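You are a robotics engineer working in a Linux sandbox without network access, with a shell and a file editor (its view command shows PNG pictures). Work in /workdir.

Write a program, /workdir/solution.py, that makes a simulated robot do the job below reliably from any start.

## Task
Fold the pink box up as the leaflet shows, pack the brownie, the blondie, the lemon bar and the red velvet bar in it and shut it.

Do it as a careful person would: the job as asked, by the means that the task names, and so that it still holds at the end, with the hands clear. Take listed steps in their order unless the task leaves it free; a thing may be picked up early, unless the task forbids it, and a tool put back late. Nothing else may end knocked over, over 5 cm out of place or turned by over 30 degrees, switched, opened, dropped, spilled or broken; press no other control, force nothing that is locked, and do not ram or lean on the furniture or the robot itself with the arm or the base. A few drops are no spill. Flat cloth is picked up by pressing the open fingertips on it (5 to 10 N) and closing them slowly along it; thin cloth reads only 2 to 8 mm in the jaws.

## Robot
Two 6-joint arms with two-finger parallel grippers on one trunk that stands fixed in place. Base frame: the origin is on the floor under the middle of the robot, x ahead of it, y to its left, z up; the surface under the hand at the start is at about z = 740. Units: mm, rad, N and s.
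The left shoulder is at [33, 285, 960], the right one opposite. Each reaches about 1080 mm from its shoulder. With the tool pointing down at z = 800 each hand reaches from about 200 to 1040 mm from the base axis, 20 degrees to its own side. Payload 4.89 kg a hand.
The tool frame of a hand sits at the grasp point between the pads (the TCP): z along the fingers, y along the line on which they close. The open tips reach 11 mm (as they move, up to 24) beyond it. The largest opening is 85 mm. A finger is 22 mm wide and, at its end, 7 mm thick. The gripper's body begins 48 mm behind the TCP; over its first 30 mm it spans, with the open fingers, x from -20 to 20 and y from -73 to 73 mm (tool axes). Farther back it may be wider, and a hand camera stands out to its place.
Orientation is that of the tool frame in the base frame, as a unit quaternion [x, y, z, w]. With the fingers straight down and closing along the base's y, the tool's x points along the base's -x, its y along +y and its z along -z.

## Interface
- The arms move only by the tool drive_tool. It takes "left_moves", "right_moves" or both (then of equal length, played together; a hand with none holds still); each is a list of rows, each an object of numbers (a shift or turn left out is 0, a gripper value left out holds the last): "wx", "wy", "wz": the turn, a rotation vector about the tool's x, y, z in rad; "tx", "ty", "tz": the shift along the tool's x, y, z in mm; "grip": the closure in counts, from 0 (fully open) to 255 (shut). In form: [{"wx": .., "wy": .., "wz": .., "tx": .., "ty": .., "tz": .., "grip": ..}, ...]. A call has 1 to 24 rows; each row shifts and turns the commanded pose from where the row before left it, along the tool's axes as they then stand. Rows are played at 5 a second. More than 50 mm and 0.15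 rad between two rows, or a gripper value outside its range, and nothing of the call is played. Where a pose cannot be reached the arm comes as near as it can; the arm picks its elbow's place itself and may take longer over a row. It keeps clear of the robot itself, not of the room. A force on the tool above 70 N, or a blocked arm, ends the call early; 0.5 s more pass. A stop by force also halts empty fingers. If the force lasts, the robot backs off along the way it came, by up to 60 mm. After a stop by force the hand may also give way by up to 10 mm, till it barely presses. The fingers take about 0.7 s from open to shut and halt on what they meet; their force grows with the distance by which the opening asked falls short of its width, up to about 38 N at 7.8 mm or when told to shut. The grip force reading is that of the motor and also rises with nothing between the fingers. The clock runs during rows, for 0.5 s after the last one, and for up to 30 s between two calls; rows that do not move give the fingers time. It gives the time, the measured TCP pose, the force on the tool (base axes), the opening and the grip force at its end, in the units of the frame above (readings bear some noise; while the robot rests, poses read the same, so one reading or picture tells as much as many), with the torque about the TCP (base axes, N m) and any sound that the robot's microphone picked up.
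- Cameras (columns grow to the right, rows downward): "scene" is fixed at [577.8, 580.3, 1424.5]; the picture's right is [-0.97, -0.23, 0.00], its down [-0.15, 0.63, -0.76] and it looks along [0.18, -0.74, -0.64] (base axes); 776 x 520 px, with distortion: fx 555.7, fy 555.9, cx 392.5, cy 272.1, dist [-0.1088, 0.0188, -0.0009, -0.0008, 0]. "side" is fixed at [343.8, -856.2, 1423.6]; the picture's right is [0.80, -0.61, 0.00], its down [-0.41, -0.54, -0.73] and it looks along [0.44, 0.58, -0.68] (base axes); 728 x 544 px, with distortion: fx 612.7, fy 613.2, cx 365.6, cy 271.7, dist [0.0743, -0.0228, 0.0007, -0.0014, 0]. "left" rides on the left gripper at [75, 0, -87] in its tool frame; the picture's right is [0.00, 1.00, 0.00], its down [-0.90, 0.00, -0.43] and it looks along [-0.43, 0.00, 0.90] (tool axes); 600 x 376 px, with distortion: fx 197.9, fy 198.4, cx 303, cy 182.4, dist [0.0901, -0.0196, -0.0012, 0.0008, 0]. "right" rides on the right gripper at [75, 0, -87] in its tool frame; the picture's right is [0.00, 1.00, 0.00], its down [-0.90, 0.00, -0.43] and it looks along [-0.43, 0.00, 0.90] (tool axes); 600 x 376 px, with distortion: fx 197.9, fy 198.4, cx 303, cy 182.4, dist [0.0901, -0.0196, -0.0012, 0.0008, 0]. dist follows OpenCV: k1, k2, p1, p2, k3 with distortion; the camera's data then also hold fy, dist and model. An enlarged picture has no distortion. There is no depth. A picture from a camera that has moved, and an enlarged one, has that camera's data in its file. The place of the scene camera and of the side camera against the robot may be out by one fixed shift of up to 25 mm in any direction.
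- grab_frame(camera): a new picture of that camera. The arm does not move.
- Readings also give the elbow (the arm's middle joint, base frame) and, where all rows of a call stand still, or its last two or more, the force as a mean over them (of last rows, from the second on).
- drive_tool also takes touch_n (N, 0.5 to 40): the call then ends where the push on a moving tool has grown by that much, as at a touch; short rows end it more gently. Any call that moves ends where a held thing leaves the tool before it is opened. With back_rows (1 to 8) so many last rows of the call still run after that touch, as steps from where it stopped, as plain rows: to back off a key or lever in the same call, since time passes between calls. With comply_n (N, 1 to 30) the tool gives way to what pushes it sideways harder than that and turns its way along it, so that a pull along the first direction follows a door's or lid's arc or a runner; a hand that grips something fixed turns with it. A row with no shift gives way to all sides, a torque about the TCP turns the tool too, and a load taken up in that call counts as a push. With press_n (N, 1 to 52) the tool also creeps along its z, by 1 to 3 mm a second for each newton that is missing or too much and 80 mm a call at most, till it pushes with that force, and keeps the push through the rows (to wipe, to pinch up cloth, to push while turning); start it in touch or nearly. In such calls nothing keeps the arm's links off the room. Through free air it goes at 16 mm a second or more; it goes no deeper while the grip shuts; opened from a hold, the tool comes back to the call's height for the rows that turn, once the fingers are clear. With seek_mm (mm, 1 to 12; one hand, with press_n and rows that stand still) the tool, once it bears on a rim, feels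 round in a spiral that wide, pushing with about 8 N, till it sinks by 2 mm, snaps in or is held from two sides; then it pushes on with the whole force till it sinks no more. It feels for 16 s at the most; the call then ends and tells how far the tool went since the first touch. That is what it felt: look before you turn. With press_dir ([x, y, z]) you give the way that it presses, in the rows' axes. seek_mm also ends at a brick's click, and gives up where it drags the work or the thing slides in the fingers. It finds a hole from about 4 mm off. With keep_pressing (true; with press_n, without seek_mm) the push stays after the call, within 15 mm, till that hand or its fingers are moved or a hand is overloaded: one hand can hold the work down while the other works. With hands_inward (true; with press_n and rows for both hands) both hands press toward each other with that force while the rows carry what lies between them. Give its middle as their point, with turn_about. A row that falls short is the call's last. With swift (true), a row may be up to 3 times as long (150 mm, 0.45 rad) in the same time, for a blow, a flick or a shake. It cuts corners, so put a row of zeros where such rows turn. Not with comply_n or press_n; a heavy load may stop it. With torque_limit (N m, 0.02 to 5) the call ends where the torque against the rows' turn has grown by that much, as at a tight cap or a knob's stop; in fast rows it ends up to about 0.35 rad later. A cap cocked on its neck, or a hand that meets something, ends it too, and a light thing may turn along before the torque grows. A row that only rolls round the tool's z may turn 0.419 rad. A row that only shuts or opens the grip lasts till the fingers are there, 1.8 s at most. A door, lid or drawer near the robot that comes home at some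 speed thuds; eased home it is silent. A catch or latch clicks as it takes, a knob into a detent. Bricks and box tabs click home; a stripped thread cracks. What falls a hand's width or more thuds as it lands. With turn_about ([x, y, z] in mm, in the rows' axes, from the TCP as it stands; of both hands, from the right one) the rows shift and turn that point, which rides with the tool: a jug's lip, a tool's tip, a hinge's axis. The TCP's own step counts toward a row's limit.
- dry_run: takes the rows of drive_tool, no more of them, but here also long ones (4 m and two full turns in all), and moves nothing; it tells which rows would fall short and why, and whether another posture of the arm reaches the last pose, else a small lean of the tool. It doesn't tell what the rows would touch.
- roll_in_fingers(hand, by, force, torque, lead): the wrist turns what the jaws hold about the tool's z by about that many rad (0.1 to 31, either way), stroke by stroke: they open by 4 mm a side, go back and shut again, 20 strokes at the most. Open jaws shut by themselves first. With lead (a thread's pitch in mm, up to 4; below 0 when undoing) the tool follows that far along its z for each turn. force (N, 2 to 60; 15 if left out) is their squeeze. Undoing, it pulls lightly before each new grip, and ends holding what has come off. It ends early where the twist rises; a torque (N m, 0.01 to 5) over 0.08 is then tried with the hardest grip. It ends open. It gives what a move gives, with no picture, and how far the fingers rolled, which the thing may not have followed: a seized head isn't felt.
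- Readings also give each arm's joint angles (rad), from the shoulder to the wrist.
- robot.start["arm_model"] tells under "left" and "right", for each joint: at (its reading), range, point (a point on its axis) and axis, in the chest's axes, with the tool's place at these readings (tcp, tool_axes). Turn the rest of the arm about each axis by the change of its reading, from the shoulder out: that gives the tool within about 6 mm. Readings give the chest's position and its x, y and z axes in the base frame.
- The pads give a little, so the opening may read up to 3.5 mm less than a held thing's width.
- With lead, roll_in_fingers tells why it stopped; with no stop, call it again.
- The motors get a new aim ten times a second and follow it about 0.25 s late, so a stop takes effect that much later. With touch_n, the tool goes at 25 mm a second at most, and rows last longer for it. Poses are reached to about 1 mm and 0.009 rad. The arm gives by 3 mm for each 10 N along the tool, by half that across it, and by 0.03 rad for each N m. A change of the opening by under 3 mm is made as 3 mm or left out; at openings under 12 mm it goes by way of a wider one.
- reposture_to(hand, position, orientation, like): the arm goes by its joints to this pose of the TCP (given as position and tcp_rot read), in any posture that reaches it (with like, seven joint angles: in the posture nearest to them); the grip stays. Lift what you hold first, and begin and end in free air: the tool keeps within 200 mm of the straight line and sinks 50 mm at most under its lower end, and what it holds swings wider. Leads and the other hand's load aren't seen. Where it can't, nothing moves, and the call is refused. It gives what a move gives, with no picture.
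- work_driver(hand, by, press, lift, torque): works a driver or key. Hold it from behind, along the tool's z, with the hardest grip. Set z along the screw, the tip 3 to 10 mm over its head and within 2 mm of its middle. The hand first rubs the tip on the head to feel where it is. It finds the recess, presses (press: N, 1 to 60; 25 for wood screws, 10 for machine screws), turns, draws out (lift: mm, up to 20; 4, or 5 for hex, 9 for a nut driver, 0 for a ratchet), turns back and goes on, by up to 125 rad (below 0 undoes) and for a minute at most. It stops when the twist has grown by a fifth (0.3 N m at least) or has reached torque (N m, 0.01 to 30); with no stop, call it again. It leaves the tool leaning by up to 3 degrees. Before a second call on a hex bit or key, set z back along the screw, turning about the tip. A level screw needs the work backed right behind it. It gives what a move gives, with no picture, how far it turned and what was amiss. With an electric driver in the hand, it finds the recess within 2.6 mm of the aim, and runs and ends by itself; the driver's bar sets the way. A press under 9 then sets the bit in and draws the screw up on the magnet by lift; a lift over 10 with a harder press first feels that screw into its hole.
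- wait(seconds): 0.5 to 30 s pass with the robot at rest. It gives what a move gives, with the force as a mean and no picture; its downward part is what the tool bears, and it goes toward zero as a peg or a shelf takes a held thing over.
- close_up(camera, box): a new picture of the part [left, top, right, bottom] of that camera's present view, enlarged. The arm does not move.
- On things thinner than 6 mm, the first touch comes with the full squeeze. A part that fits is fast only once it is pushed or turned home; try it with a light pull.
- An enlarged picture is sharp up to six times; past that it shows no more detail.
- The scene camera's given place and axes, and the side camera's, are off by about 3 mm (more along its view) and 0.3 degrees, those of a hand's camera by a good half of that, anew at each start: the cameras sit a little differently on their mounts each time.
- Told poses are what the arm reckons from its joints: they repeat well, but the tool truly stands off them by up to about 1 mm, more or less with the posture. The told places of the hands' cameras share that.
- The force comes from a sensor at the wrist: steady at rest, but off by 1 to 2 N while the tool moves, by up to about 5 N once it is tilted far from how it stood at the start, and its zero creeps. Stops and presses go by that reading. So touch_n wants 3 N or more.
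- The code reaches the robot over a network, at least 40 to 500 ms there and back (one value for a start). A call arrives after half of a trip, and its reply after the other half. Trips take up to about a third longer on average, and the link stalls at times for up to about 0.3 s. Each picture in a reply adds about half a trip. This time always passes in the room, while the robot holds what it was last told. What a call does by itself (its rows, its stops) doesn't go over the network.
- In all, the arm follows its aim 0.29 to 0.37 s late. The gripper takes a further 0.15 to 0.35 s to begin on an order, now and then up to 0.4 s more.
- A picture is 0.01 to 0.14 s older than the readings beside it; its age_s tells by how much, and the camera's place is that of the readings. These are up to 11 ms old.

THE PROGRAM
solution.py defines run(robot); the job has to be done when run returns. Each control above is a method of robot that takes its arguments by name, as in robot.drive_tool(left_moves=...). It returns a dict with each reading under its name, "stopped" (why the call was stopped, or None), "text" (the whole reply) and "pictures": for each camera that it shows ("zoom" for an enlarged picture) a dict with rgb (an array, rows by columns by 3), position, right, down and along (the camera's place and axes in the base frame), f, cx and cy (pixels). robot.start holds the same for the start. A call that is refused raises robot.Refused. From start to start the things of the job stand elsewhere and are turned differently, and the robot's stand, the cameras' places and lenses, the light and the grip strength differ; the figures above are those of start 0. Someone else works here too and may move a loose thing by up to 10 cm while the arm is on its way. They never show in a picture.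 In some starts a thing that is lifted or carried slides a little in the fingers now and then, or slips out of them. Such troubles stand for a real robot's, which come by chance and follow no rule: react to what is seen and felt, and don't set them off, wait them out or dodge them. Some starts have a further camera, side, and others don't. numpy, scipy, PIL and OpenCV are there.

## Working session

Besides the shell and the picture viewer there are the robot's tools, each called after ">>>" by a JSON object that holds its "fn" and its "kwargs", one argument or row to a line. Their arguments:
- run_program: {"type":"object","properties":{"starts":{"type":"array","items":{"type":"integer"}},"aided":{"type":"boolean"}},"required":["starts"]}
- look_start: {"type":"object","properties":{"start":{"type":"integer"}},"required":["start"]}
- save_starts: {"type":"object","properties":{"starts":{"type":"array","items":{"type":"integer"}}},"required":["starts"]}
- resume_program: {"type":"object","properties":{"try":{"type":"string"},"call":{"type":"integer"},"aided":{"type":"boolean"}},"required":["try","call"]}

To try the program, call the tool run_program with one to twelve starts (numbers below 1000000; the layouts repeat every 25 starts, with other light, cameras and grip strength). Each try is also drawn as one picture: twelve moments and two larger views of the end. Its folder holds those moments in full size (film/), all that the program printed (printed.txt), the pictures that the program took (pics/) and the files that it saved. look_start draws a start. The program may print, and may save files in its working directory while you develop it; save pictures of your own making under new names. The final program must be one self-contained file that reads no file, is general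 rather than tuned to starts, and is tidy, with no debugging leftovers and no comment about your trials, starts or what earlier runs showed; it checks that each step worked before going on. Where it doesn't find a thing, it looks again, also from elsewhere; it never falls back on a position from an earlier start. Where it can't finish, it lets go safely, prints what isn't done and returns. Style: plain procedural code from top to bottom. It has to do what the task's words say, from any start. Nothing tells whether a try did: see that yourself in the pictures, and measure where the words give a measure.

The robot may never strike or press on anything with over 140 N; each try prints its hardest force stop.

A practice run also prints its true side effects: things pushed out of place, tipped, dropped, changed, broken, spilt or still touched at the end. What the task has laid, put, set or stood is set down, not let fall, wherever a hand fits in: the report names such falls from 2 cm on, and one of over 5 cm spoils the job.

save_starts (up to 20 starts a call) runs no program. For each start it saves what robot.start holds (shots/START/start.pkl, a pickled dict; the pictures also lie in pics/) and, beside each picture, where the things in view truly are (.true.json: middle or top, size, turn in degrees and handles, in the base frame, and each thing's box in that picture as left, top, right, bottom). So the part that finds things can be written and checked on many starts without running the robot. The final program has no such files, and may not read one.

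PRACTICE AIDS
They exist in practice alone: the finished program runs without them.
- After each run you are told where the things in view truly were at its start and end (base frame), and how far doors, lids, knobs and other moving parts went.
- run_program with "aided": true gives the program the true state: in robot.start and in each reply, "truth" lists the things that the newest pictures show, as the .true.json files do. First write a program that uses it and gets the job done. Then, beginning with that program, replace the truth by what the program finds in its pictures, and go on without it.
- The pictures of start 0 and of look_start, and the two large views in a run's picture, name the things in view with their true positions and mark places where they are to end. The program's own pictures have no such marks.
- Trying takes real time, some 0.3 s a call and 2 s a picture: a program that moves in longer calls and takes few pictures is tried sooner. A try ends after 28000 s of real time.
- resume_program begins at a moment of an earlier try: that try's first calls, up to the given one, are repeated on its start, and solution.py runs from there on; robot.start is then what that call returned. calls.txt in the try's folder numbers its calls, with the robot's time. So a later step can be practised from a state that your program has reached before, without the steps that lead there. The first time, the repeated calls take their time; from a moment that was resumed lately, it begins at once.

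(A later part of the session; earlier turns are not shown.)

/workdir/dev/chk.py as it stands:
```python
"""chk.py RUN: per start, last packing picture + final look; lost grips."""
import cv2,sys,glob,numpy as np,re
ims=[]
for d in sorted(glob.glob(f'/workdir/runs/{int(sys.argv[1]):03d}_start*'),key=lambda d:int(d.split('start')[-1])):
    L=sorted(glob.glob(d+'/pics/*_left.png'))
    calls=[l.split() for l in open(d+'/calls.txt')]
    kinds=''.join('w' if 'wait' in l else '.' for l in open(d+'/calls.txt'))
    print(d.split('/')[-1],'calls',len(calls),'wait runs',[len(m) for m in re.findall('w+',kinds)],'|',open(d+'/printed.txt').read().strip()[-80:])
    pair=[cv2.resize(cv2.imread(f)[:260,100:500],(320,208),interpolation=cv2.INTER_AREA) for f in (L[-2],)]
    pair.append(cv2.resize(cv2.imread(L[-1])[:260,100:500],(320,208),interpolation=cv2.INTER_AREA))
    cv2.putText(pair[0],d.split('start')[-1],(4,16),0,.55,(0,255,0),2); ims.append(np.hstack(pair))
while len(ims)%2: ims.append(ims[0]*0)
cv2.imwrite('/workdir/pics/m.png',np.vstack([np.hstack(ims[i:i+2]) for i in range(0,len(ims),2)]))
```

>>> {"fn": "run_program", "kwargs": {
  "starts": [533056,107308,92018,14648,832228,773455,766297,826286,926071,596141],
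  "aided": false
}}

```text
start 533056: the program ran to its end; ended at 744 s after 356 calls; force stops 0; side effects: none; picture: runs/058_start533056/film.png
truly, at the start (base frame, mm): pink box middle [737.0, -62.0, 741.0], turned 175.0 degrees; brownie middle [864.0, 246.0, 753.0], turned -81.0 degrees; pink box inside top [737.0, -64.0, 743.0], turned 175.0 degrees; blondie middle [919.0, 82.0, 753.0], turned -46.0 degrees; lemon bar middle [739.0, 204.0, 753.0], turned -145.0 degrees; red velvet bar middle [673.0, 279.0, 753.0], turned -77.0 degrees; pink box right back ear middle [621.0, -165.0, 741.0], turned to 0.0 degrees (shut 90.0, open 0.0); pink box right lid wing middle [622.0, -276.0, 741.0], turned to 0.0 degrees (shut 90.0, open 0.0); pink box back wall middle [728.0, -174.0, 741.0], turned to -0.0 degrees (shut 90.0, open 0.0); pink box lid middle [719.0, -281.0, 741.0], turned to 0.0 degrees (shut 90.0, open 0.0); pink box right side middle [630.0, -54.0, 741.0], turned to -0.0 degrees (shut 90.0, open 0.0); pink box lid flap middle [711.0, -383.0, 741.0], turned to 0.0 degrees (shut 90.0, open 0.0); pink box left lid wing middle [816.0, -292.0, 741.0], turned to 0.0 degrees (shut 90.0, open 0.0); pink box left back ear middle [835.0, -182.0, 741.0], turned to 0.0 degrees (shut 90.0, open 0.0); teal stop peg middle [750.0, 445.0, 761.0], turned 180.0 degrees; pink box left side middle [844.0, -71.0, 741.0], turned to 0.0 degrees (shut 90.0, open 0.0)
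truly, at the end (base frame, mm): pink box middle [681.0, -88.0, 741.0], turned 180.0 degrees; brownie middle [726.0, -72.0, 756.0], turned 0.0 degrees; pink box inside top [681.0, -90.0, 743.0], turned 180.0 degrees; blondie middle [698.0, -136.0, 756.0], turned -90.0 degrees; lemon bar middle [641.0, -109.0, 756.0], turned -90.0 degrees; red velvet bar middle [663.0, -50.0, 756.0], turned -90.0 degrees; pink box wall top middle [681.0, -5.0, 793.0], turned to 88.4 degrees (shut 90.0, open 0.0); pink box left front ear middle [734.0, -5.0, 767.0], turned to 89.6 degrees (shut 90.0, open 0.0); pink box front wall middle [681.0, -2.0, 767.0], turned to 89.4 degrees (shut 90.0, open 0.0); pink box inner wall middle [681.0, -9.0, 768.0], turned to 90.8 degrees (shut 90.0, open 0.0); pink box lid flap middle [681.0, -13.0, 768.0], turned to 86.3 degrees (shut 90.0, open 0.0); pink box right front ear middle [629.0, -5.0, 767.0], turned to 89.6 degrees (shut 90.0, open 0.0); pink box lid middle [681.0, -96.0, 791.0], turned to 93.4 degrees (shut 90.0, open 0.0); pink box left lid wing middle [756.0, -93.0, 771.0], turned to 95.8 degrees (shut 90.0, open 0.0); pink box left side middle [763.0, -89.0, 767.0], turned to 89.4 degrees (shut 90.0, open 0.0); pink box right lid wing middle [606.0, -93.0, 771.0], turned to 96.1 degrees (shut 90.0, open 0.0)
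truly, parts that move: pink box right back ear turns from 90 (shut) to 0 (open) degrees: 0 at the start, -77.2 to 165.7 on the way, 89.6 at the end; pink box right lid wing turns from 90 (shut) to 0 (open) degrees: 0 at the start, 0 to 172 on the way, 96.1 at the end; pink box back wall turns from 90 (shut) to 0 (open) degrees: -0 at the start, -1.1 to 90.6 on the way, 87.6 at the end; pink box lid turns from 90 (shut) to 0 (open) degrees: 0 at the start, -1.3 to 93.4 on the way, 93.4 at the end; pink box right side turns from 90 (shut) to 0 (open) degrees: -0 at the start, -1.3 to 160.7 on the way, 90.1 at the end; pink box lid flap turns from 90 (shut) to 0 (open) degrees: 0 at the start, 0 to 113.5 on the way, 86.3 at the end; pink box left lid wing turns from 90 (shut) to 0 (open) degrees: 0 at the start, 0 to 172 on the way, 95.8 at the end; pink box left back ear turns from 90 (shut) to 0 (open) degrees: 0 at the start, -74.8 to 165.5 on the way, 89.5 at the end
The box is folded, packed and shut.

start 107308: the program ran to its end; ended at 793 s after 406 calls; force stops 0; side effects: none; picture: runs/058_start107308/film.png
truly, at the start (base frame, mm): pink box middle [775.0, -105.0, 741.0], turned -149.0 degrees; brownie middle [1023.0, 76.0, 753.0], turned 34.0 degrees; pink box inside top [776.0, -107.0, 743.0], turned -149.0 degrees; blondie middle [917.0, 130.0, 753.0], turned 48.0 degrees; lemon bar middle [780.0, 163.0, 753.0], turned -47.0 degrees; red velvet bar middle [1007.0, -16.0, 753.0], turned 124.0 degrees; pink box right side middle [683.0, -160.0, 741.0], turned to -0.0 degrees (shut 90.0, open 0.0); pink box right back ear middle [741.0, -256.0, 741.0], turned to 0.0 degrees (shut 90.0, open 0.0); pink box right front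 ear middle [626.0, -64.0, 741.0], turned to -0.0 degrees (shut 90.0, open 0.0); pink box back wall middle [833.0, -202.0, 741.0], turned to -0.0 degrees (shut 90.0, open 0.0); pink box right lid wing middle [806.0, -346.0, 741.0], turned to 0.0 degrees (shut 90.0, open 0.0); pink box front wall middle [718.0, -9.0, 741.0], turned to -0.0 degrees (shut 90.0, open 0.0); pink box inner wall middle [688.0, 40.0, 741.0], turned to -0.0 degrees (shut 90.0, open 0.0); pink box wall top middle [703.0, 16.0, 741.0], turned to -0.0 degrees (shut 90.0, open 0.0); pink box lid middle [888.0, -294.0, 741.0], turned to -0.0 degrees (shut 90.0, open 0.0); teal stop peg middle [800.0, 345.0, 761.0], turned 180.0 degrees
truly, at the end (base frame, mm): pink box middle [733.0, -79.0, 741.0], turned -180.0 degrees; brownie middle [779.0, -64.0, 756.0], turned 0.0 degrees; pink box inside top [733.0, -81.0, 743.0], turned -180.0 degrees; blondie middle [750.0, -128.0, 756.0], turned 0.0 degrees; lemon bar middle [693.0, -100.0, 756.0], turned 1.0 degrees; red velvet bar middle [716.0, -40.0, 756.0], turned 90.0 degrees; pink box wall top middle [733.0, 4.0, 793.0], turned to 88.4 degrees (shut 90.0, open 0.0); pink box left front ear middle [785.0, 4.0, 767.0], turned to 89.6 degrees (shut 90.0, open 0.0); pink box front wall middle [733.0, 8.0, 767.0], turned to 89.4 degrees (shut 90.0, open 0.0); pink box inner wall middle [733.0, 0.0, 768.0], turned to 90.8 degrees (shut 90.0, open 0.0); pink box lid flap middle [733.0, -4.0, 768.0], turned to 86.2 degrees (shut 90.0, open 0.0); pink box right front ear middle [681.0, 4.0, 767.0], turned to 89.6 degrees (shut 90.0, open 0.0); pink box lid middle [733.0, -86.0, 791.0], turned to 93.6 degrees (shut 90.0, open 0.0); pink box left lid wing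 middle [808.0, -83.0, 771.0], turned to 95.6 degrees (shut 90.0, open 0.0); pink box left side middle [815.0, -79.0, 767.0], turned to 89.5 degrees (shut 90.0, open 0.0); pink box left back ear middle [786.0, -163.0, 767.0], turned to 89.6 degrees (shut 90.0, open 0.0)
truly, parts that move: pink box right side turns from 90 (shut) to 0 (open) degrees: -0 at the start, -1.7 to 160.4 on the way, 89.8 at the end; pink box right back ear turns from 90 (shut) to 0 (open) degrees: 0 at the start, -76.3 to 163.5 on the way, 90 at the end; pink box right front ear turns from 90 (shut) to 0 (open) degrees: -0 at the start, -76.4 to 160.1 on the way, 89.6 at the end; pink box back wall turns from 90 (shut) to 0 (open) degrees: -0 at the start, -0.8 to 90.6 on the way, 87.6 at the end; pink box right lid wing turns from 90 (shut) to 0 (open) degrees: 0 at the start, 0 to 172 on the way, 95.6 at the end; pink box front wall turns from 90 (shut) to 0 (open) degrees: -0 at the start, -0.2 to 92.8 on the way, 89.4 at the end; pink box inner wall turns from 90 (shut) to 0 (open) degrees: -0 at the start, -0 to 104.1 on the way, 90.8 at the end; pink box wall top turns from 90 (shut) to 0 (open) degrees: -0 at the start, -0 to 100.3 on the way, 88.4 at the end
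The box is folded, packed and shut.

start 92018: the program ran to its end; ended at 624 s after 327 calls; force stops 0; side effects: none; picture: runs/058_start92018/film.png
truly, at the start (base frame, mm): pink box middle [835.0, -158.0, 741.0], turned 168.0 degrees; brownie middle [787.0, 100.0, 753.0], turned 117.0 degrees; pink box inside top [835.0, -160.0, 743.0], turned 168.0 degrees; blondie middle [801.0, 195.0, 753.0], turned -169.0 degrees; lemon bar middle [700.0, 257.0, 753.0], turned 22.0 degrees; red velvet bar middle [904.0, 273.0, 753.0], turned 15.0 degrees; pink box right back ear middle [708.0, -246.0, 741.0], turned to 0.0 degrees (shut 90.0, open 0.0); pink box right lid wing middle [695.0, -356.0, 741.0], turned to 0.0 degrees (shut 90.0, open 0.0); pink box back wall middle [812.0, -268.0, 741.0], turned to -0.0 degrees (shut 90.0, open 0.0); pink box lid middle [790.0, -373.0, 741.0], turned to 0.0 degrees (shut 90.0, open 0.0); pink box right side middle [730.0, -136.0, 741.0], turned to 0.0 degrees (shut 90.0, open 0.0); pink box lid flap middle [769.0, -473.0, 741.0], turned to 0.0 degrees (shut 90.0, open 0.0); pink box left lid wing middle [884.0, -396.0, 741.0], turned to 0.0 degrees (shut 90.0, open 0.0); pink box left back ear middle [917.0, -290.0, 741.0], turned to 0.0 degrees (shut 90.0, open 0.0); pink box right front ear middle [753.0, -26.0, 741.0], turned to -0.0 degrees (shut 90.0, open 0.0); pink box left side middle [940.0, -180.0, 741.0], turned to 0.0 degrees (shut 90.0, open 0.0)
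truly, at the end (base frame, mm): pink box middle [729.0, -70.0, 741.0], turned -180.0 degrees; brownie middle [774.0, -53.0, 756.0], turned -180.0 degrees; pink box inside top [729.0, -71.0, 743.0], turned -180.0 degrees; blondie middle [747.0, -116.0, 756.0], turned -180.0 degrees; lemon bar middle [687.0, -90.0, 756.0], turned 91.0 degrees; red velvet bar middle [712.0, -30.0, 756.0], turned 0.0 degrees; pink box wall top middle [728.0, 14.0, 793.0], turned to 87.5 degrees (shut 90.0, open 0.0); pink box left front ear middle [781.0, 14.0, 767.0], turned to 89.6 degrees (shut 90.0, open 0.0); pink box front wall middle [728.0, 17.0, 767.0], turned to 89.4 degrees (shut 90.0, open 0.0); pink box inner wall middle [729.0, 10.0, 768.0], turned to 91.7 degrees (shut 90.0, open 0.0); pink box lid flap middle [729.0, 6.0, 767.0], turned to 86.1 degrees (shut 90.0, open 0.0); pink box right front ear middle [676.0, 13.0, 767.0], turned to 89.6 degrees (shut 90.0, open 0.0); pink box lid middle [729.0, -77.0, 790.0], turned to 93.7 degrees (shut 90.0, open 0.0); pink box left lid wing middle [804.0, -73.0, 771.0], turned to 95.6 degrees (shut 90.0, open 0.0); pink box left side middle [811.0, -69.0, 767.0], turned to 89.5 degrees (shut 90.0, open 0.0); pink box left back ear middle [783.0, -152.0, 767.0], turned to 91.4 degrees (shut 90.0, open 0.0)
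truly, parts that move: pink box right back ear turns from 90 (shut) to 0 (open) degrees: 0 at the start, -76.8 to 164.8 on the way, 92.5 at the end; pink box right lid wing turns from 90 (shut) to 0 (open) degrees: 0 at the start, 0 to 172 on the way, 95.7 at the end; pink box back wall turns from 90 (shut) to 0 (open) degrees: -0 at the start, -0.9 to 90.6 on the way, 87.8 at the end; pink box lid turns from 90 (shut) to 0 (open) degrees: 0 at the start, -1.3 to 93.7 on the way, 93.7 at the end; pink box right side turns from 90 (shut) to 0 (open) degrees: 0 at the start, -2.3 to 160.6 on the way, 90 at the end; pink box lid flap turns from 90 (shut) to 0 (open) degrees: 0 at the start, 0 to 115.6 on the way, 86.1 at the end; pink box left lid wing turns from 90 (shut) to 0 (open) degrees: 0 at the start, 0 to 172 on the way, 95.6 at the end; pink box left back ear turns from 90 (shut) to 0 (open) degrees: 0 at the start, -74.9 to 167.1 on the way, 91.4 at the end
The box is folded, packed and shut.

start 14648: the program ran to its end; ended at 708 s after 357 calls; force stops 0; side effects: none; picture: runs/058_start14648/film.png
truly, at the start (base frame, mm): pink box middle [780.0, -148.0, 741.0], turned 153.0 degrees; brownie middle [854.0, 344.0, 753.0], turned -26.0 degrees; pink box inside top [779.0, -150.0, 743.0], turned 153.0 degrees; blondie middle [834.0, 166.0, 753.0], turned 29.0 degrees; lemon bar middle [720.0, 97.0, 753.0], turned -180.0 degrees; red velvet bar middle [974.0, 118.0, 753.0], turned 165.0 degrees; pink box right lid wing middle [592.0, -301.0, 741.0], turned to 0.0 degrees (shut 90.0, open 0.0); pink box right back ear middle [634.0, -198.0, 741.0], turned to 0.0 degrees (shut 90.0, open 0.0); pink box lid middle [679.0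, -343.0, 741.0], turned to 0.0 degrees (shut 90.0, open 0.0); pink box back wall middle [728.0, -248.0, 741.0], turned to -0.0 degrees (shut 90.0, open 0.0); pink box lid flap middle [632.0, -434.0, 741.0], turned to 0.0 degrees (shut 90.0, open 0.0); pink box left lid wing middle [763.0, -390.0, 741.0], turned to 0.0 degrees (shut 90.0, open 0.0); pink box right side middle [685.0, -99.0, 741.0], turned to -0.0 degrees (shut 90.0, open 0.0); pink box left back ear middle [824.0, -297.0, 741.0], turned to 0.0 degrees (shut 90.0, open 0.0); teal stop peg middle [750.0, 445.0, 761.0], turned 180.0 degrees; peg block middle [750.0, 445.0, 747.0], turned -90.0 degrees
truly, at the end (base frame, mm): pink box middle [680.0, -88.0, 741.0], turned 180.0 degrees; pink box inside top [680.0, -90.0, 743.0], turned 180.0 degrees; blondie middle [698.0, -134.0, 756.0], turned 0.0 degrees; lemon bar middle [638.0, -108.0, 756.0], turned -90.0 degrees; red velvet bar middle [663.0, -47.0, 756.0], turned 90.0 degrees; pink box wall top middle [681.0, -5.0, 793.0], turned to 88.5 degrees (shut 90.0, open 0.0); pink box left front ear middle [733.0, -5.0, 767.0], turned to 89.6 degrees (shut 90.0, open 0.0); pink box front wall middle [681.0, -2.0, 767.0], turned to 89.4 degrees (shut 90.0, open 0.0); pink box lid flap middle [680.0, -13.0, 769.0], turned to 86.6 degrees (shut 90.0, open 0.0); pink box inner wall middle [681.0, -9.0, 768.0], turned to 90.7 degrees (shut 90.0, open 0.0); pink box right front ear middle [628.0, -5.0, 767.0], turned to 89.6 degrees (shut 90.0, open 0.0); pink box lid middle [680.0, -95.0, 791.0], turned to 93.1 degrees (shut 90.0, open 0.0); pink box left lid wing middle [755.0, -93.0, 772.0], turned to 95.4 degrees (shut 90.0, open 0.0); pink box left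 side middle [762.0, -89.0, 767.0], turned to 89.4 degrees (shut 90.0, open 0.0); pink box left back ear middle [733.0, -172.0, 767.0], turned to 89.9 degrees (shut 90.0, open 0.0); pink box right lid wing middle [605.0, -92.0, 772.0], turned to 95.7 degrees (shut 90.0, open 0.0)
truly, parts that move: pink box right lid wing turns from 90 (shut) to 0 (open) degrees: 0 at the start, 0 to 172 on the way, 95.7 at the end; pink box right back ear turns from 90 (shut) to 0 (open) degrees: 0 at the start, -77 to 165 on the way, 89.4 at the end; pink box lid turns from 90 (shut) to 0 (open) degrees: 0 at the start, -1.4 to 93.1 on the way, 93.1 at the end; pink box back wall turns from 90 (shut) to 0 (open) degrees: -0 at the start, -1.3 to 90.6 on the way, 87.6 at the end; pink box lid flap turns from 90 (shut) to 0 (open) degrees: 0 at the start, 0 to 114.3 on the way, 86.6 at the end; pink box left lid wing turns from 90 (shut) to 0 (open) degrees: 0 at the start, 0 to 172 on the way, 95.4 at the end; pink box right side turns from 90 (shut) to 0 (open) degrees: -0 at the start, -0.7 to 160.6 on the way, 89.8 at the end; pink box left back ear turns from 90 (shut) to 0 (open) degrees: 0 at the start, -75 to 165.3 on the way, 89.9 at the end
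The box is folded, packed and shut.

start 832228: the program ran to its end; ended at 770 s after 354 calls; force stops 0; side effects: none; picture: runs/058_start832228/film.png
truly, at the start (base frame, mm): pink box middle [758.0, -264.0, 741.0], turned 146.0 degrees; brownie middle [831.0, 154.0, 753.0], turned 76.0 degrees; pink box inside top [757.0, -265.0, 743.0], turned 146.0 degrees; blondie middle [832.0, 33.0, 753.0], turned -9.0 degrees; lemon bar middle [664.0, 27.0, 753.0], turned -37.0 degrees; red velvet bar middle [897.0, 231.0, 753.0], turned 75.0 degrees; pink box right back ear middle [607.0, -298.0, 741.0], turned to 0.0 degrees (shut 90.0, open 0.0); pink box right side middle [669.0, -205.0, 741.0], turned to 0.0 degrees (shut 90.0, open 0.0); pink box back wall middle [696.0, -357.0, 741.0], turned to -0.0 degrees (shut 90.0, open 0.0); pink box right lid wing middle [554.0, -396.0, 741.0], turned to 0.0 degrees (shut 90.0, open 0.0); pink box right front ear middle [731.0, -111.0, 741.0], turned to -0.0 degrees (shut 90.0, open 0.0); pink box lid middle [637.0, -447.0, 741.0], turned to 0.0 degrees (shut 90.0, open 0.0); pink box front wall middle [820.0, -170.0, 741.0], turned to -0.0 degrees (shut 90.0, open 0.0); pink box wall top middle [836.0, -146.0, 741.0], turned to -0.0 degrees (shut 90.0, open 0.0); pink box left back ear middle [785.0, -416.0, 741.0], turned to 0.0 degrees (shut 90.0, open 0.0); pink box left side middle [847.0, -323.0, 741.0], turned to -0.0 degrees (shut 90.0, open 0.0)
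truly, at the end (base frame, mm): pink box middle [684.0, -69.0, 741.0], turned -180.0 degrees; brownie middle [727.0, -53.0, 756.0], turned 90.0 degrees; pink box inside top [684.0, -71.0, 743.0], turned -180.0 degrees; blondie middle [700.0, -116.0, 756.0], turned -89.0 degrees; lemon bar middle [639.0, -90.0, 756.0], turned 1.0 degrees; red velvet bar middle [665.0, -30.0, 756.0], turned 1.0 degrees; pink box wall top middle [684.0, 14.0, 792.0], turned to 91.5 degrees (shut 90.0, open 0.0); pink box left front ear middle [736.0, 14.0, 767.0], turned to 89.6 degrees (shut 90.0, open 0.0); pink box front wall middle [684.0, 17.0, 767.0], turned to 89.4 degrees (shut 90.0, open 0.0); pink box lid flap middle [684.0, 6.0, 769.0], turned to 86.5 degrees (shut 90.0, open 0.0); pink box inner wall middle [684.0, 10.0, 767.0], turned to 87.7 degrees (shut 90.0, open 0.0); pink box right front ear middle [631.0, 14.0, 767.0], turned to 89.6 degrees (shut 90.0, open 0.0); pink box lid middle [684.0, -77.0, 791.0], turned to 93.2 degrees (shut 90.0, open 0.0); pink box left lid wing middle [759.0, -73.0, 771.0], turned to 96.4 degrees (shut 90.0, open 0.0); pink box left side middle [766.0, -69.0, 767.0], turned to 89.8 degrees (shut 90.0, open 0.0); pink box left back ear middle [738.0, -152.0, 767.0], turned to 90.3 degrees (shut 90.0, open 0.0)
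truly, parts that move: pink box right back ear turns from 90 (shut) to 0 (open) degrees: 0 at the start, -77.5 to 166.5 on the way, 93.4 at the end; pink box right side turns from 90 (shut) to 0 (open) degrees: 0 at the start, -0.8 to 160.8 on the way, 89.8 at the end; pink box back wall turns from 90 (shut) to 0 (open) degrees: -0 at the start, -1 to 90.6 on the way, 87.7 at the end; pink box right lid wing turns from 90 (shut) to 0 (open) degrees: 0 at the start, 0 to 172 on the way, 96.1 at the end; pink box right front ear turns from 90 (shut) to 0 (open) degrees: -0 at the start, -77.5 to 161.9 on the way, 89.6 at the end; pink box lid turns from 90 (shut) to 0 (open) degrees: 0 at the start, -1.4 to 93.2 on the way, 93.2 at the end; pink box front wall turns from 90 (shut) to 0 (open) degrees: -0 at the start, -0.2 to 90.5 on the way, 89.4 at the end; pink box wall top turns from 90 (shut) to 0 (open) degrees: -0 at the start, -0 to 98.6 on the way, 91.5 at the end
The box is folded, packed and shut.

start 773455: the program ran to its end; ended at 719 s after 372 calls; force stops 0; side effects: none; picture: runs/058_start773455/film.png
truly, at the start (base frame, mm): pink box middle [807.0, -234.0, 741.0], turned 174.0 degrees; brownie middle [885.0, 22.0, 753.0], turned 174.0 degrees; pink box inside top [807.0, -235.0, 743.0], turned 174.0 degrees; blondie middle [1021.0, 19.0, 753.0], turned 85.0 degrees; lemon bar middle [961.0, 244.0, 753.0], turned 96.0 degrees; red velvet bar middle [789.0, 222.0, 753.0], turned -119.0 degrees; pink box right back ear middle [689.0, -334.0, 741.0], turned to 0.0 degrees (shut 90.0, open 0.0); pink box right side middle [700.0, -223.0, 741.0], turned to -0.0 degrees (shut 90.0, open 0.0); pink box right lid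 wing middle [688.0, -445.0, 741.0], turned to 0.0 degrees (shut 90.0, open 0.0); pink box right front ear middle [712.0, -111.0, 741.0], turned to -0.0 degrees (shut 90.0, open 0.0); pink box back wall middle [795.0, -345.0, 741.0], turned to -0.0 degrees (shut 90.0, open 0.0); teal stop peg middle [850.0, 345.0, 761.0], turned 180.0 degrees; pink box lid middle [785.0, -452.0, 741.0], turned to 0.0 degrees (shut 90.0, open 0.0); peg block middle [850.0, 345.0, 747.0], turned -90.0 degrees; letter t tile middle [815.0, 415.0, 752.0], turned -102.0 degrees; pink box front wall middle [818.0, -122.0, 741.0], turned to -0.0 degrees (shut 90.0, open 0.0)
truly, at the end (base frame, mm): pink box middle [779.0, -15.0, 741.0], turned -179.0 degrees; brownie middle [823.0, 4.0, 756.0], turned -89.0 degrees; pink box inside top [779.0, -17.0, 743.0], turned -179.0 degrees; blondie middle [797.0, -60.0, 756.0], turned 1.0 degrees; lemon bar middle [737.0, -33.0, 756.0], turned -179.0 degrees; red velvet bar middle [761.0, 24.0, 756.0], turned -179.0 degrees; pink box wall top middle [778.0, 68.0, 793.0], turned to 88.0 degrees (shut 90.0, open 0.0); pink box left front ear middle [830.0, 69.0, 767.0], turned to 89.6 degrees (shut 90.0, open 0.0); pink box lid flap middle [778.0, 60.0, 771.0], turned to 87.1 degrees (shut 90.0, open 0.0); pink box front wall middle [778.0, 72.0, 767.0], turned to 89.4 degrees (shut 90.0, open 0.0); pink box inner wall middle [778.0, 65.0, 768.0], turned to 91.2 degrees (shut 90.0, open 0.0); pink box right front ear middle [725.0, 68.0, 767.0], turned to 89.6 degrees (shut 90.0, open 0.0); pink box lid middle [779.0, -22.0, 792.0], turned to 92.6 degrees (shut 90.0, open 0.0); pink box left lid wing middle [854.0, -18.0, 772.0], turned to 95.2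 degrees (shut 90.0, open 0.0); pink box left side middle [860.0, -14.0, 767.0], turned to 89.3 degrees (shut 90.0, open 0.0); pink box right lid wing middle [704.0, -20.0, 772.0], turned to 95.7 degrees (shut 90.0, open 0.0)
truly, parts that move: pink box right back ear turns from 90 (shut) to 0 (open) degrees: 0 at the start, -76.1 to 165.4 on the way, 93.2 at the end; pink box right side turns from 90 (shut) to 0 (open) degrees: -0 at the start, -1.3 to 160.4 on the way, 89.8 at the end; pink box right lid wing turns from 90 (shut) to 0 (open) degrees: 0 at the start, 0 to 172 on the way, 95.7 at the end; pink box right front ear turns from 90 (shut) to 0 (open) degrees: -0 at the start, -76.2 to 160.5 on the way, 89.6 at the end; pink box back wall turns from 90 (shut) to 0 (open) degrees: -0 at the start, -0.8 to 90.6 on the way, 87.6 at the end; pink box lid turns from 90 (shut) to 0 (open) degrees: 0 at the start, -1.3 to 92.6 on the way, 92.6 at the end; pink box front wall turns from 90 (shut) to 0 (open) degrees: -0 at the start, -0.3 to 92 on the way, 89.4 at the end; pink box left side turns from 90 (shut) to 0 (open) degrees: 0 at the start, 0 to 159.7 on the way, 89.3 at the end
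The box is folded, packed and shut.

start 766297: the program ran to its end; ended at 666 s after 338 calls; force stops 0; side effects: none; picture: runs/058_start766297/film.png
truly, at the start (base frame, mm): pink box middle [808.0, -38.0, 741.0], turned -173.0 degrees; brownie middle [781.0, 319.0, 753.0], turned -146.0 degrees; pink box inside top [808.0, -40.0, 743.0], turned -173.0 degrees; blondie middle [647.0, 123.0, 753.0], turned -57.0 degrees; lemon bar middle [867.0, 289.0, 753.0], turned -130.0 degrees; red velvet bar middle [773.0, 233.0, 753.0], turned -76.0 degrees; pink box right back ear middle [715.0, -162.0, 741.0], turned to 0.0 degrees (shut 90.0, open 0.0); pink box right side middle [702.0, -51.0, 741.0], turned to 0.0 degrees (shut 90.0, open 0.0); teal stop peg middle [750.0, 445.0, 761.0], turned 180.0 degrees; peg block middle [750.0, 445.0, 747.0], turned -90.0 degrees; letter t tile middle [715.0, 515.0, 752.0], turned -102.0 degrees; pink box right front ear middle [689.0, 61.0, 741.0], turned to -0.0 degrees (shut 90.0, open 0.0); pink box right lid wing middle [738.0, -270.0, 741.0], turned to 0.0 degrees (shut 90.0, open 0.0); letter a tile middle [785.0, 515.0, 752.0], turned -70.0 degrees; pink box back wall middle [821.0, -150.0, 741.0], turned to -0.0 degrees (shut 90.0, open 0.0); pink box inner wall middle [788.0, 130.0, 741.0], turned to -0.0 degrees (shut 90.0, open 0.0)
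truly, at the end (base frame, mm): pink box middle [681.0, -73.0, 741.0], turned -179.0 degrees; brownie middle [727.0, -56.0, 756.0], turned -90.0 degrees; pink box inside top [681.0, -74.0, 743.0], turned -179.0 degrees; blondie middle [700.0, -121.0, 756.0], turned -89.0 degrees; lemon bar middle [640.0, -94.0, 756.0], turned -89.0 degrees; red velvet bar middle [664.0, -34.0, 756.0], turned -89.0 degrees; pink box wall top middle [680.0, 11.0, 793.0], turned to 89.5 degrees (shut 90.0, open 0.0); pink box left front ear middle [732.0, 12.0, 767.0], turned to 89.6 degrees (shut 90.0, open 0.0); pink box front wall middle [680.0, 14.0, 767.0], turned to 89.4 degrees (shut 90.0, open 0.0); pink box lid flap middle [680.0, 3.0, 770.0], turned to 86.8 degrees (shut 90.0, open 0.0); pink box inner wall middle [680.0, 7.0, 767.0], turned to 89.7 degrees (shut 90.0, open 0.0); pink box right front ear middle [627.0, 10.0, 767.0], turned to 89.6 degrees (shut 90.0, open 0.0); pink box lid middle [681.0, -80.0, 792.0], turned to 93.0 degrees (shut 90.0, open 0.0); pink box left lid wing middle [756.0, -75.0, 772.0], turned to 95.7 degrees (shut 90.0, open 0.0); pink box left side middle [763.0, -71.0, 767.0], turned to 89.3 degrees (shut 90.0, open 0.0); pink box left back ear middle [736.0, -155.0, 767.0], turned to 89.4 degrees (shut 90.0, open 0.0)
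truly, parts that move: pink box right back ear turns from 90 (shut) to 0 (open) degrees: 0 at the start, -77.6 to 164.3 on the way, 92.3 at the end; pink box right side turns from 90 (shut) to 0 (open) degrees: 0 at the start, -0.8 to 160.8 on the way, 89.7 at the end; pink box right front ear turns from 90 (shut) to 0 (open) degrees: -0 at the start, -77.6 to 160 on the way, 89.6 at the end; pink box right lid wing turns from 90 (shut) to 0 (open) degrees: 0 at the start, 0 to 172 on the way, 95.8 at the end; pink box back wall turns from 90 (shut) to 0 (open) degrees: -0 at the start, -0.8 to 90.6 on the way, 87.6 at the end; pink box inner wall turns from 90 (shut) to 0 (open) degrees: -0 at the start, -0.2 to 108.6 on the way, 89.7 at the end; pink box wall top turns from 90 (shut) to 0 (open) degrees: -0 at the start, -0 to 98.2 on the way, 89.5 at the end; pink box front wall turns from 90 (shut) to 0 (open) degrees: -0 at the start, -0.2 to 93.1 on the way, 89.4 at the end
The box is folded, packed and shut.

start 826286: the program ran to its end; ended at 770 s after 335 calls; force stops 0; side effects: none; picture: runs/058_start826286/film.png
truly, at the start (base frame, mm): pink box middle [843.0, -166.0, 741.0], turned 155.0 degrees; brownie middle [651.0, -47.0, 753.0], turned -165.0 degrees; pink box inside top [842.0, -168.0, 743.0], turned 155.0 degrees; blondie middle [712.0, 197.0, 753.0], turned -180.0 degrees; lemon bar middle [834.0, 98.0, 753.0], turned -30.0 degrees; red velvet bar middle [822.0, 309.0, 753.0], turned -14.0 degrees; pink box lid middle [749.0, -365.0, 741.0], turned to 0.0 degrees (shut 90.0, open 0.0); pink box right lid wing middle [660.0, -326.0, 741.0], turned to 0.0 degrees (shut 90.0, open 0.0); pink box lid flap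 middle [706.0, -457.0, 741.0], turned to 0.0 degrees (shut 90.0, open 0.0); pink box back wall middle [795.0, -268.0, 741.0], turned to -0.0 degrees (shut 90.0, open 0.0); pink box left lid wing middle [835.0, -409.0, 741.0], turned to 0.0 degrees (shut 90.0, open 0.0); pink box right back ear middle [698.0, -222.0, 741.0], turned to 0.0 degrees (shut 90.0, open 0.0); pink box left back ear middle [892.0, -313.0, 741.0], turned to 0.0 degrees (shut 90.0, open 0.0); pink box right side middle [746.0, -121.0, 741.0], turned to -0.0 degrees (shut 90.0, open 0.0); pink box left side middle [940.0, -212.0, 741.0], turned to 0.0 degrees (shut 90.0, open 0.0); teal stop peg middle [750.0, 395.0, 761.0], turned 180.0 degrees
truly, at the end (base frame, mm): pink box middle [678.0, -67.0, 741.0], turned 180.0 degrees; brownie middle [722.0, -48.0, 756.0], turned -90.0 degrees; pink box inside top [678.0, -69.0, 743.0], turned 180.0 degrees; blondie middle [696.0, -112.0, 756.0], turned 180.0 degrees; lemon bar middle [636.0, -85.0, 756.0], turned 0.0 degrees; pink box wall top middle [678.0, 16.0, 793.0], turned to 88.1 degrees (shut 90.0, open 0.0); pink box left front ear middle [730.0, 16.0, 767.0], turned to 89.6 degrees (shut 90.0, open 0.0); pink box front wall middle [678.0, 19.0, 767.0], turned to 89.4 degrees (shut 90.0, open 0.0); pink box lid flap middle [678.0, 8.0, 769.0], turned to 86.6 degrees (shut 90.0, open 0.0); pink box inner wall middle [678.0, 12.0, 768.0], turned to 91.1 degrees (shut 90.0, open 0.0); pink box right front ear middle [626.0, 16.0, 767.0], turned to 89.6 degrees (shut 90.0, open 0.0); pink box lid middle [678.0, -74.0, 791.0], turned to 93.2 degrees (shut 90.0, open 0.0); pink box left lid wing middle [753.0, -71.0, 772.0], turned to 96.0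 degrees (shut 90.0, open 0.0); pink box left side middle [760.0, -67.0, 767.0], turned to 89.9 degrees (shut 90.0, open 0.0); pink box left back ear middle [731.0, -151.0, 767.0], turned to 89.5 degrees (shut 90.0, open 0.0); pink box right lid wing middle [603.0, -71.0, 772.0], turned to 96.4 degrees (shut 90.0, open 0.0)
truly, parts that move: pink box lid turns from 90 (shut) to 0 (open) degrees: 0 at the start, -1.3 to 93.2 on the way, 93.2 at the end; pink box right lid wing turns from 90 (shut) to 0 (open) degrees: 0 at the start, 0 to 172 on the way, 96.4 at the end; pink box lid flap turns from 90 (shut) to 0 (open) degrees: 0 at the start, 0 to 116 on the way, 86.6 at the end; pink box back wall turns from 90 (shut) to 0 (open) degrees: -0 at the start, -1 to 90.6 on the way, 87.6 at the end; pink box left lid wing turns from 90 (shut) to 0 (open) degrees: 0 at the start, 0 to 172 on the way, 96 at the end; pink box right back ear turns from 90 (shut) to 0 (open) degrees: 0 at the start, -77.4 to 164.9 on the way, 91 at the end; pink box left back ear turns from 90 (shut) to 0 (open) degrees: 0 at the start, -75.3 to 165.9 on the way, 89.5 at the end; pink box right side turns from 90 (shut) to 0 (open) degrees: -0 at the start, -1.8 to 160.8 on the way, 90.2 at the end
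The box is folded, packed and shut.

start 926071: the program ran to its end; ended at 830 s after 389 calls; force stops 0; side effects: none; picture: runs/058_start926071/film.png
truly, at the start (base frame, mm): pink box middle [773.0, -261.0, 741.0], turned -170.0 degrees; brownie middle [822.0, 59.0, 753.0], turned -177.0 degrees; pink box inside top [773.0, -263.0, 743.0], turned -170.0 degrees; blondie middle [990.0, 148.0, 753.0], turned 159.0 degrees; lemon bar middle [744.0, 41.0, 753.0], turned 69.0 degrees; red velvet bar middle [966.0, 12.0, 753.0], turned 59.0 degrees; pink box right back ear middle [686.0, -389.0, 741.0], turned to 0.0 degrees (shut 90.0, open 0.0); pink box right side middle [667.0, -279.0, 741.0], turned to -0.0 degrees (shut 90.0, open 0.0); pink box right lid wing middle [715.0, -497.0, 741.0], turned to 0.0 degrees (shut 90.0, open 0.0); pink box back wall middle [792.0, -372.0, 741.0], turned to -0.0 degrees (shut 90.0, open 0.0); pink box lid middle [810.0, -477.0, 741.0], turned to 0.0 degrees (shut 90.0, open 0.0); pink box right front ear middle [648.0, -168.0, 741.0], turned to -0.0 degrees (shut 90.0, open 0.0); pink box front wall middle [754.0, -150.0, 741.0], turned to -0.0 degrees (shut 90.0, open 0.0); pink box lid flap middle [827.0, -578.0, 741.0], turned to 0.0 degrees (shut 90.0, open 0.0); pink box left back ear middle [897.0, -353.0, 741.0], turned to 0.0 degrees (shut 90.0, open 0.0); pink box wall top middle [749.0, -122.0, 741.0], turned to -0.0 degrees (shut 90.0, open 0.0)
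truly, at the end (base frame, mm): pink box middle [729.0, -73.0, 741.0], turned -179.0 degrees; brownie middle [774.0, -56.0, 756.0], turned -91.0 degrees; pink box inside top [729.0, -75.0, 743.0], turned -179.0 degrees; blondie middle [748.0, -118.0, 756.0], turned 91.0 degrees; lemon bar middle [689.0, -93.0, 756.0], turned 91.0 degrees; red velvet bar middle [713.0, -34.0, 756.0], turned 1.0 degrees; pink box wall top middle [728.0, 10.0, 793.0], turned to 88.8 degrees (shut 90.0, open 0.0); pink box left front ear middle [780.0, 11.0, 767.0], turned to 89.6 degrees (shut 90.0, open 0.0); pink box front wall middle [728.0, 13.0, 767.0], turned to 89.4 degrees (shut 90.0, open 0.0); pink box inner wall middle [728.0, 6.0, 767.0], turned to 90.4 degrees (shut 90.0, open 0.0); pink box lid flap middle [728.0, 2.0, 769.0], turned to 86.4 degrees (shut 90.0, open 0.0); pink box lid middle [729.0, -80.0, 791.0], turned to 93.3 degrees (shut 90.0, open 0.0); pink box left lid wing middle [804.0, -76.0, 771.0], turned to 96.4 degrees (shut 90.0, open 0.0); pink box left side middle [811.0, -72.0, 767.0], turned to 89.8 degrees (shut 90.0, open 0.0); pink box left back ear middle [783.0, -156.0, 767.0], turned to 89.9 degrees (shut 90.0, open 0.0); pink box right lid wing middle [654.0, -78.0, 771.0], turned to 96.3 degrees (shut 90.0, open 0.0)
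truly, parts that move: pink box right back ear turns from 90 (shut) to 0 (open) degrees: 0 at the start, -77 to 164.1 on the way, 92.9 at the end; pink box right side turns from 90 (shut) to 0 (open) degrees: -0 at the start, -1.5 to 160.6 on the way, 90.2 at the end; pink box right lid wing turns from 90 (shut) to 0 (open) degrees: 0 at the start, 0 to 172 on the way, 96.3 at the end; pink box back wall turns from 90 (shut) to 0 (open) degrees: -0 at the start, -0.9 to 90.6 on the way, 87.6 at the end; pink box lid turns from 90 (shut) to 0 (open) degrees: 0 at the start, -1.3 to 93.3 on the way, 93.3 at the end; pink box right front ear turns from 90 (shut) to 0 (open) degrees: -0 at the start, -77.1 to 161 on the way, 89.6 at the end; pink box front wall turns from 90 (shut) to 0 (open) degrees: -0 at the start, -0.2 to 92.8 on the way, 89.4 at the end; pink box lid flap turns from 90 (shut) to 0 (open) degrees: 0 at the start, 0 to 113.6 on the way, 86.4 at the end
The box is folded, packed and shut.

start 596141: the program ran to its end; ended at 639 s after 346 calls; force stops 0; side effects: none; picture: runs/058_start596141/film.png
truly, at the start (base frame, mm): pink box middle [791.0, -180.0, 741.0], turned 157.0 degrees; brownie middle [879.0, 248.0, 753.0], turned 21.0 degrees; pink box inside top [790.0, -182.0, 743.0], turned 157.0 degrees; blondie middle [895.0, 144.0, 753.0], turned -175.0 degrees; lemon bar middle [692.0, 27.0, 753.0], turned 143.0 degrees; red velvet bar middle [800.0, 136.0, 753.0], turned -145.0 degrees; pink box right back ear middle [649.0, -242.0, 741.0], turned to 0.0 degrees (shut 90.0, open 0.0); pink box right lid wing middle [616.0, -349.0, 741.0], turned to 0.0 degrees (shut 90.0, open 0.0); pink box right side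 middle [692.0, -139.0, 741.0], turned to 0.0 degrees (shut 90.0, open 0.0); pink box back wall middle [748.0, -284.0, 741.0], turned to -0.0 degrees (shut 90.0, open 0.0); pink box lid middle [707.0, -383.0, 741.0], turned to 0.0 degrees (shut 90.0, open 0.0); pink box right front ear middle [735.0, -35.0, 741.0], turned to -0.0 degrees (shut 90.0, open 0.0); pink box lid flap middle [667.0, -477.0, 741.0], turned to 0.0 degrees (shut 90.0, open 0.0); teal stop peg middle [750.0, 445.0, 761.0], turned 180.0 degrees
truly, at the end (base frame, mm): pink box middle [680.0, -67.0, 741.0], turned -180.0 degrees; brownie middle [725.0, -45.0, 756.0], turned 89.0 degrees; pink box inside top [680.0, -69.0, 743.0], turned -180.0 degrees; blondie middle [697.0, -110.0, 756.0], turned -180.0 degrees; lemon bar middle [638.0, -82.0, 756.0], turned 180.0 degrees; red velvet bar middle [662.0, -22.0, 756.0], turned 180.0 degrees; pink box wall top middle [679.0, 17.0, 793.0], turned to 88.8 degrees (shut 90.0, open 0.0); pink box left front ear middle [732.0, 17.0, 767.0], turned to 89.6 degrees (shut 90.0, open 0.0); pink box front wall middle [679.0, 20.0, 767.0], turned to 89.4 degrees (shut 90.0, open 0.0); pink box inner wall middle [679.0, 13.0, 767.0], turned to 90.4 degrees (shut 90.0, open 0.0); pink box lid flap middle [680.0, 8.0, 769.0], turned to 86.4 degrees (shut 90.0, open 0.0); pink box right front ear middle [627.0, 17.0, 767.0], turned to 89.6 degrees (shut 90.0, open 0.0); pink box lid middle [680.0, -74.0, 791.0], turned to 93.4 degrees (shut 90.0, open 0.0); pink box left lid wing middle [755.0, -71.0, 771.0], turned to 95.2 degrees (shut 90.0, open 0.0); pink box left side middle [761.0, -67.0, 767.0], turned to 89.4 degrees (shut 90.0, open 0.0); pink box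 left back ear middle [733.0, -150.0, 767.0], turned to 90.0 degrees (shut 90.0, open 0.0)
truly, parts that move: pink box right back ear turns from 90 (shut) to 0 (open) degrees: 0 at the start, -77.4 to 164.2 on the way, 91.6 at the end; pink box right lid wing turns from 90 (shut) to 0 (open) degrees: 0 at the start, 0 to 172 on the way, 95.4 at the end; pink box right side turns from 90 (shut) to 0 (open) degrees: 0 at the start, -1.5 to 160.8 on the way, 90 at the end; pink box back wall turns from 90 (shut) to 0 (open) degrees: -0 at the start, -1 to 90.6 on the way, 87.6 at the end; pink box lid turns from 90 (shut) to 0 (open) degrees: 0 at the start, -1.3 to 93.4 on the way, 93.4 at the end; pink box right front ear turns from 90 (shut) to 0 (open) degrees: -0 at the start, -77.4 to 160.9 on the way, 89.6 at the end; pink box lid flap turns from 90 (shut) to 0 (open) degrees: 0 at the start, 0 to 114.9 on the way, 86.4 at the end; pink box left back ear turns from 90 (shut) to 0 (open) degrees: 0 at the start, -75 to 166.8 on the way, 90 at the end
The box is folded, packed and shut.
```

```bash
cd /workdir && python3 dev/chk.py 58
```

```text
058_start14648 calls 357 wait runs [] | The box is folded, packed and shut.
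058_start92018 calls 327 wait runs [] | The box is folded, packed and shut.
058_start107308 calls 406 wait runs [] | The box is folded, packed and shut.
058_start533056 calls 356 wait runs [] | The box is folded, packed and shut.
058_start596141 calls 346 wait runs [] | The box is folded, packed and shut.
058_start766297 calls 338 wait runs [] | The box is folded, packed and shut.
058_start773455 calls 372 wait runs [] | The box is folded, packed and shut.
058_start826286 calls 335 wait runs [] | The box is folded, packed and shut.
058_start832228 calls 354 wait runs [] | The box is folded, packed and shut.
058_start926071 calls 389 wait runs [] | The box is folded, packed and shut.
```

View /workdir/pics/m.png

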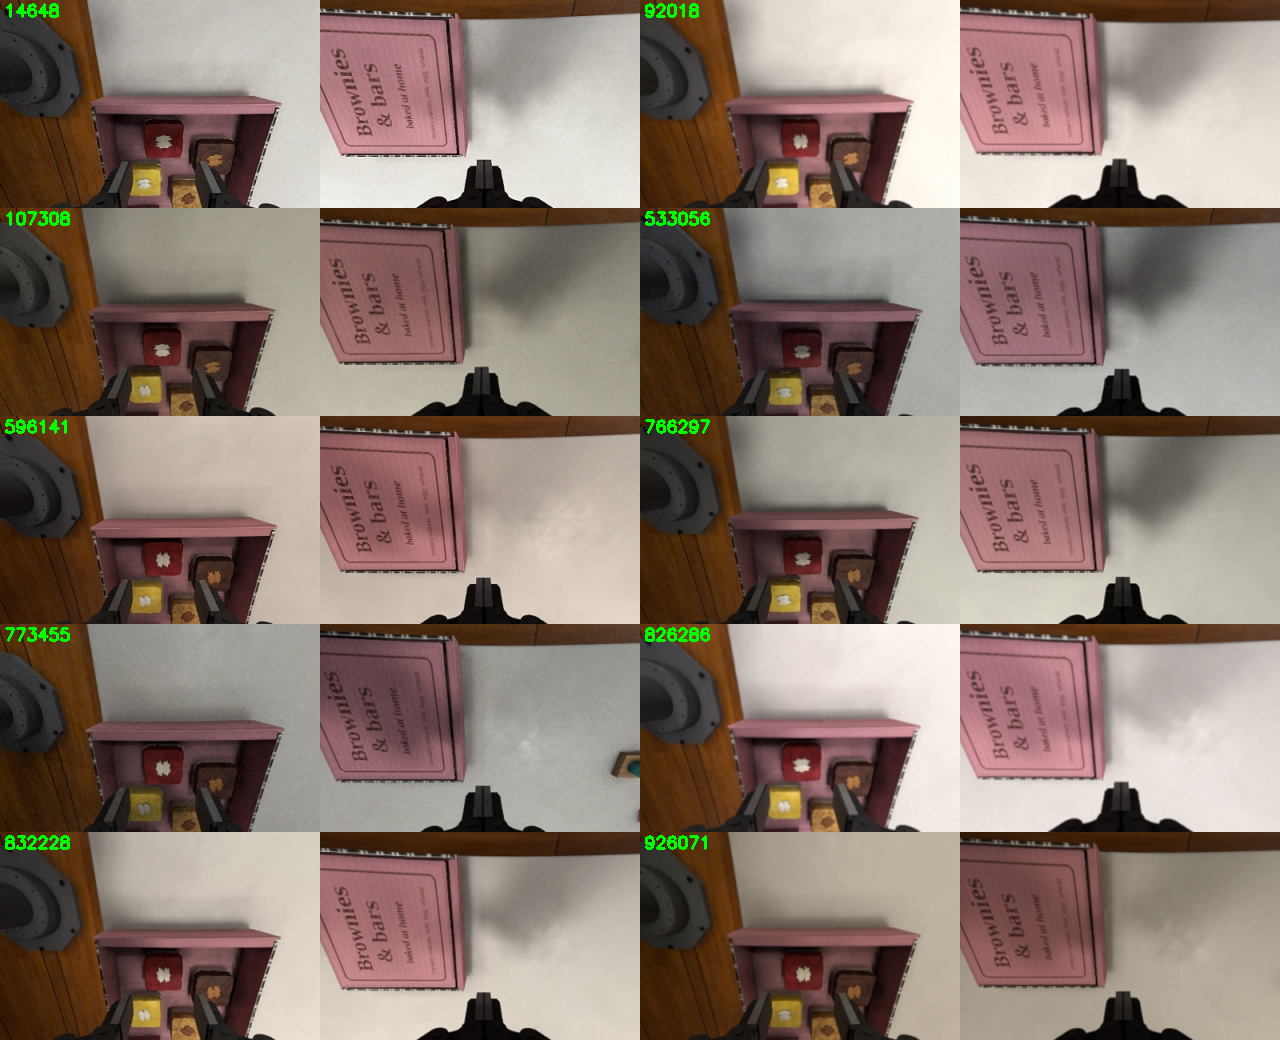

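```bash
cd /workdir && cmp solution.py final_056.py && echo "solution == tested build"; grep -nE "open\(|pickle|truth|aided|CHEAT|imwrite|TODO|run [0-9]|start [0-9]" solution.py; grep -n "print(" solution.py; python3 - <<'EOF'
import ast,re
s=open('/workdir/solution.py').read(); t=ast.parse(s)
names=[n.name for n in t.body if isinstance(n,(ast.FunctionDef,ast.ClassDef))]+[x.id for n in t.body if isinstance(n,ast.Assign) for x in n.targets if isinstance(x,ast.Name)]
print('unused:',[n for n in names if len(re.findall(r'\b'+n+r'\b',s))<2])
EOF
cat runs/058_start*/calls.txt | awk '{$1="";$2="";$3="";print}' | sed 's/[0-9.]\+/N/g' | sort | uniq -c | sort -rn | head; ls runs/058_start926071
```

```text
solution == tested build
1157:            print(f'Stopped, as {reason}. Not done:', '; '.join(step[0] for step in STEPS[number:]))
1159:    print('The box is folded, packed and shut.')
unused: ['run']
   2937    drive_tool
    643    grab_frame
calls.txt
film
film.png
pics
printed.txt
solution.py
```

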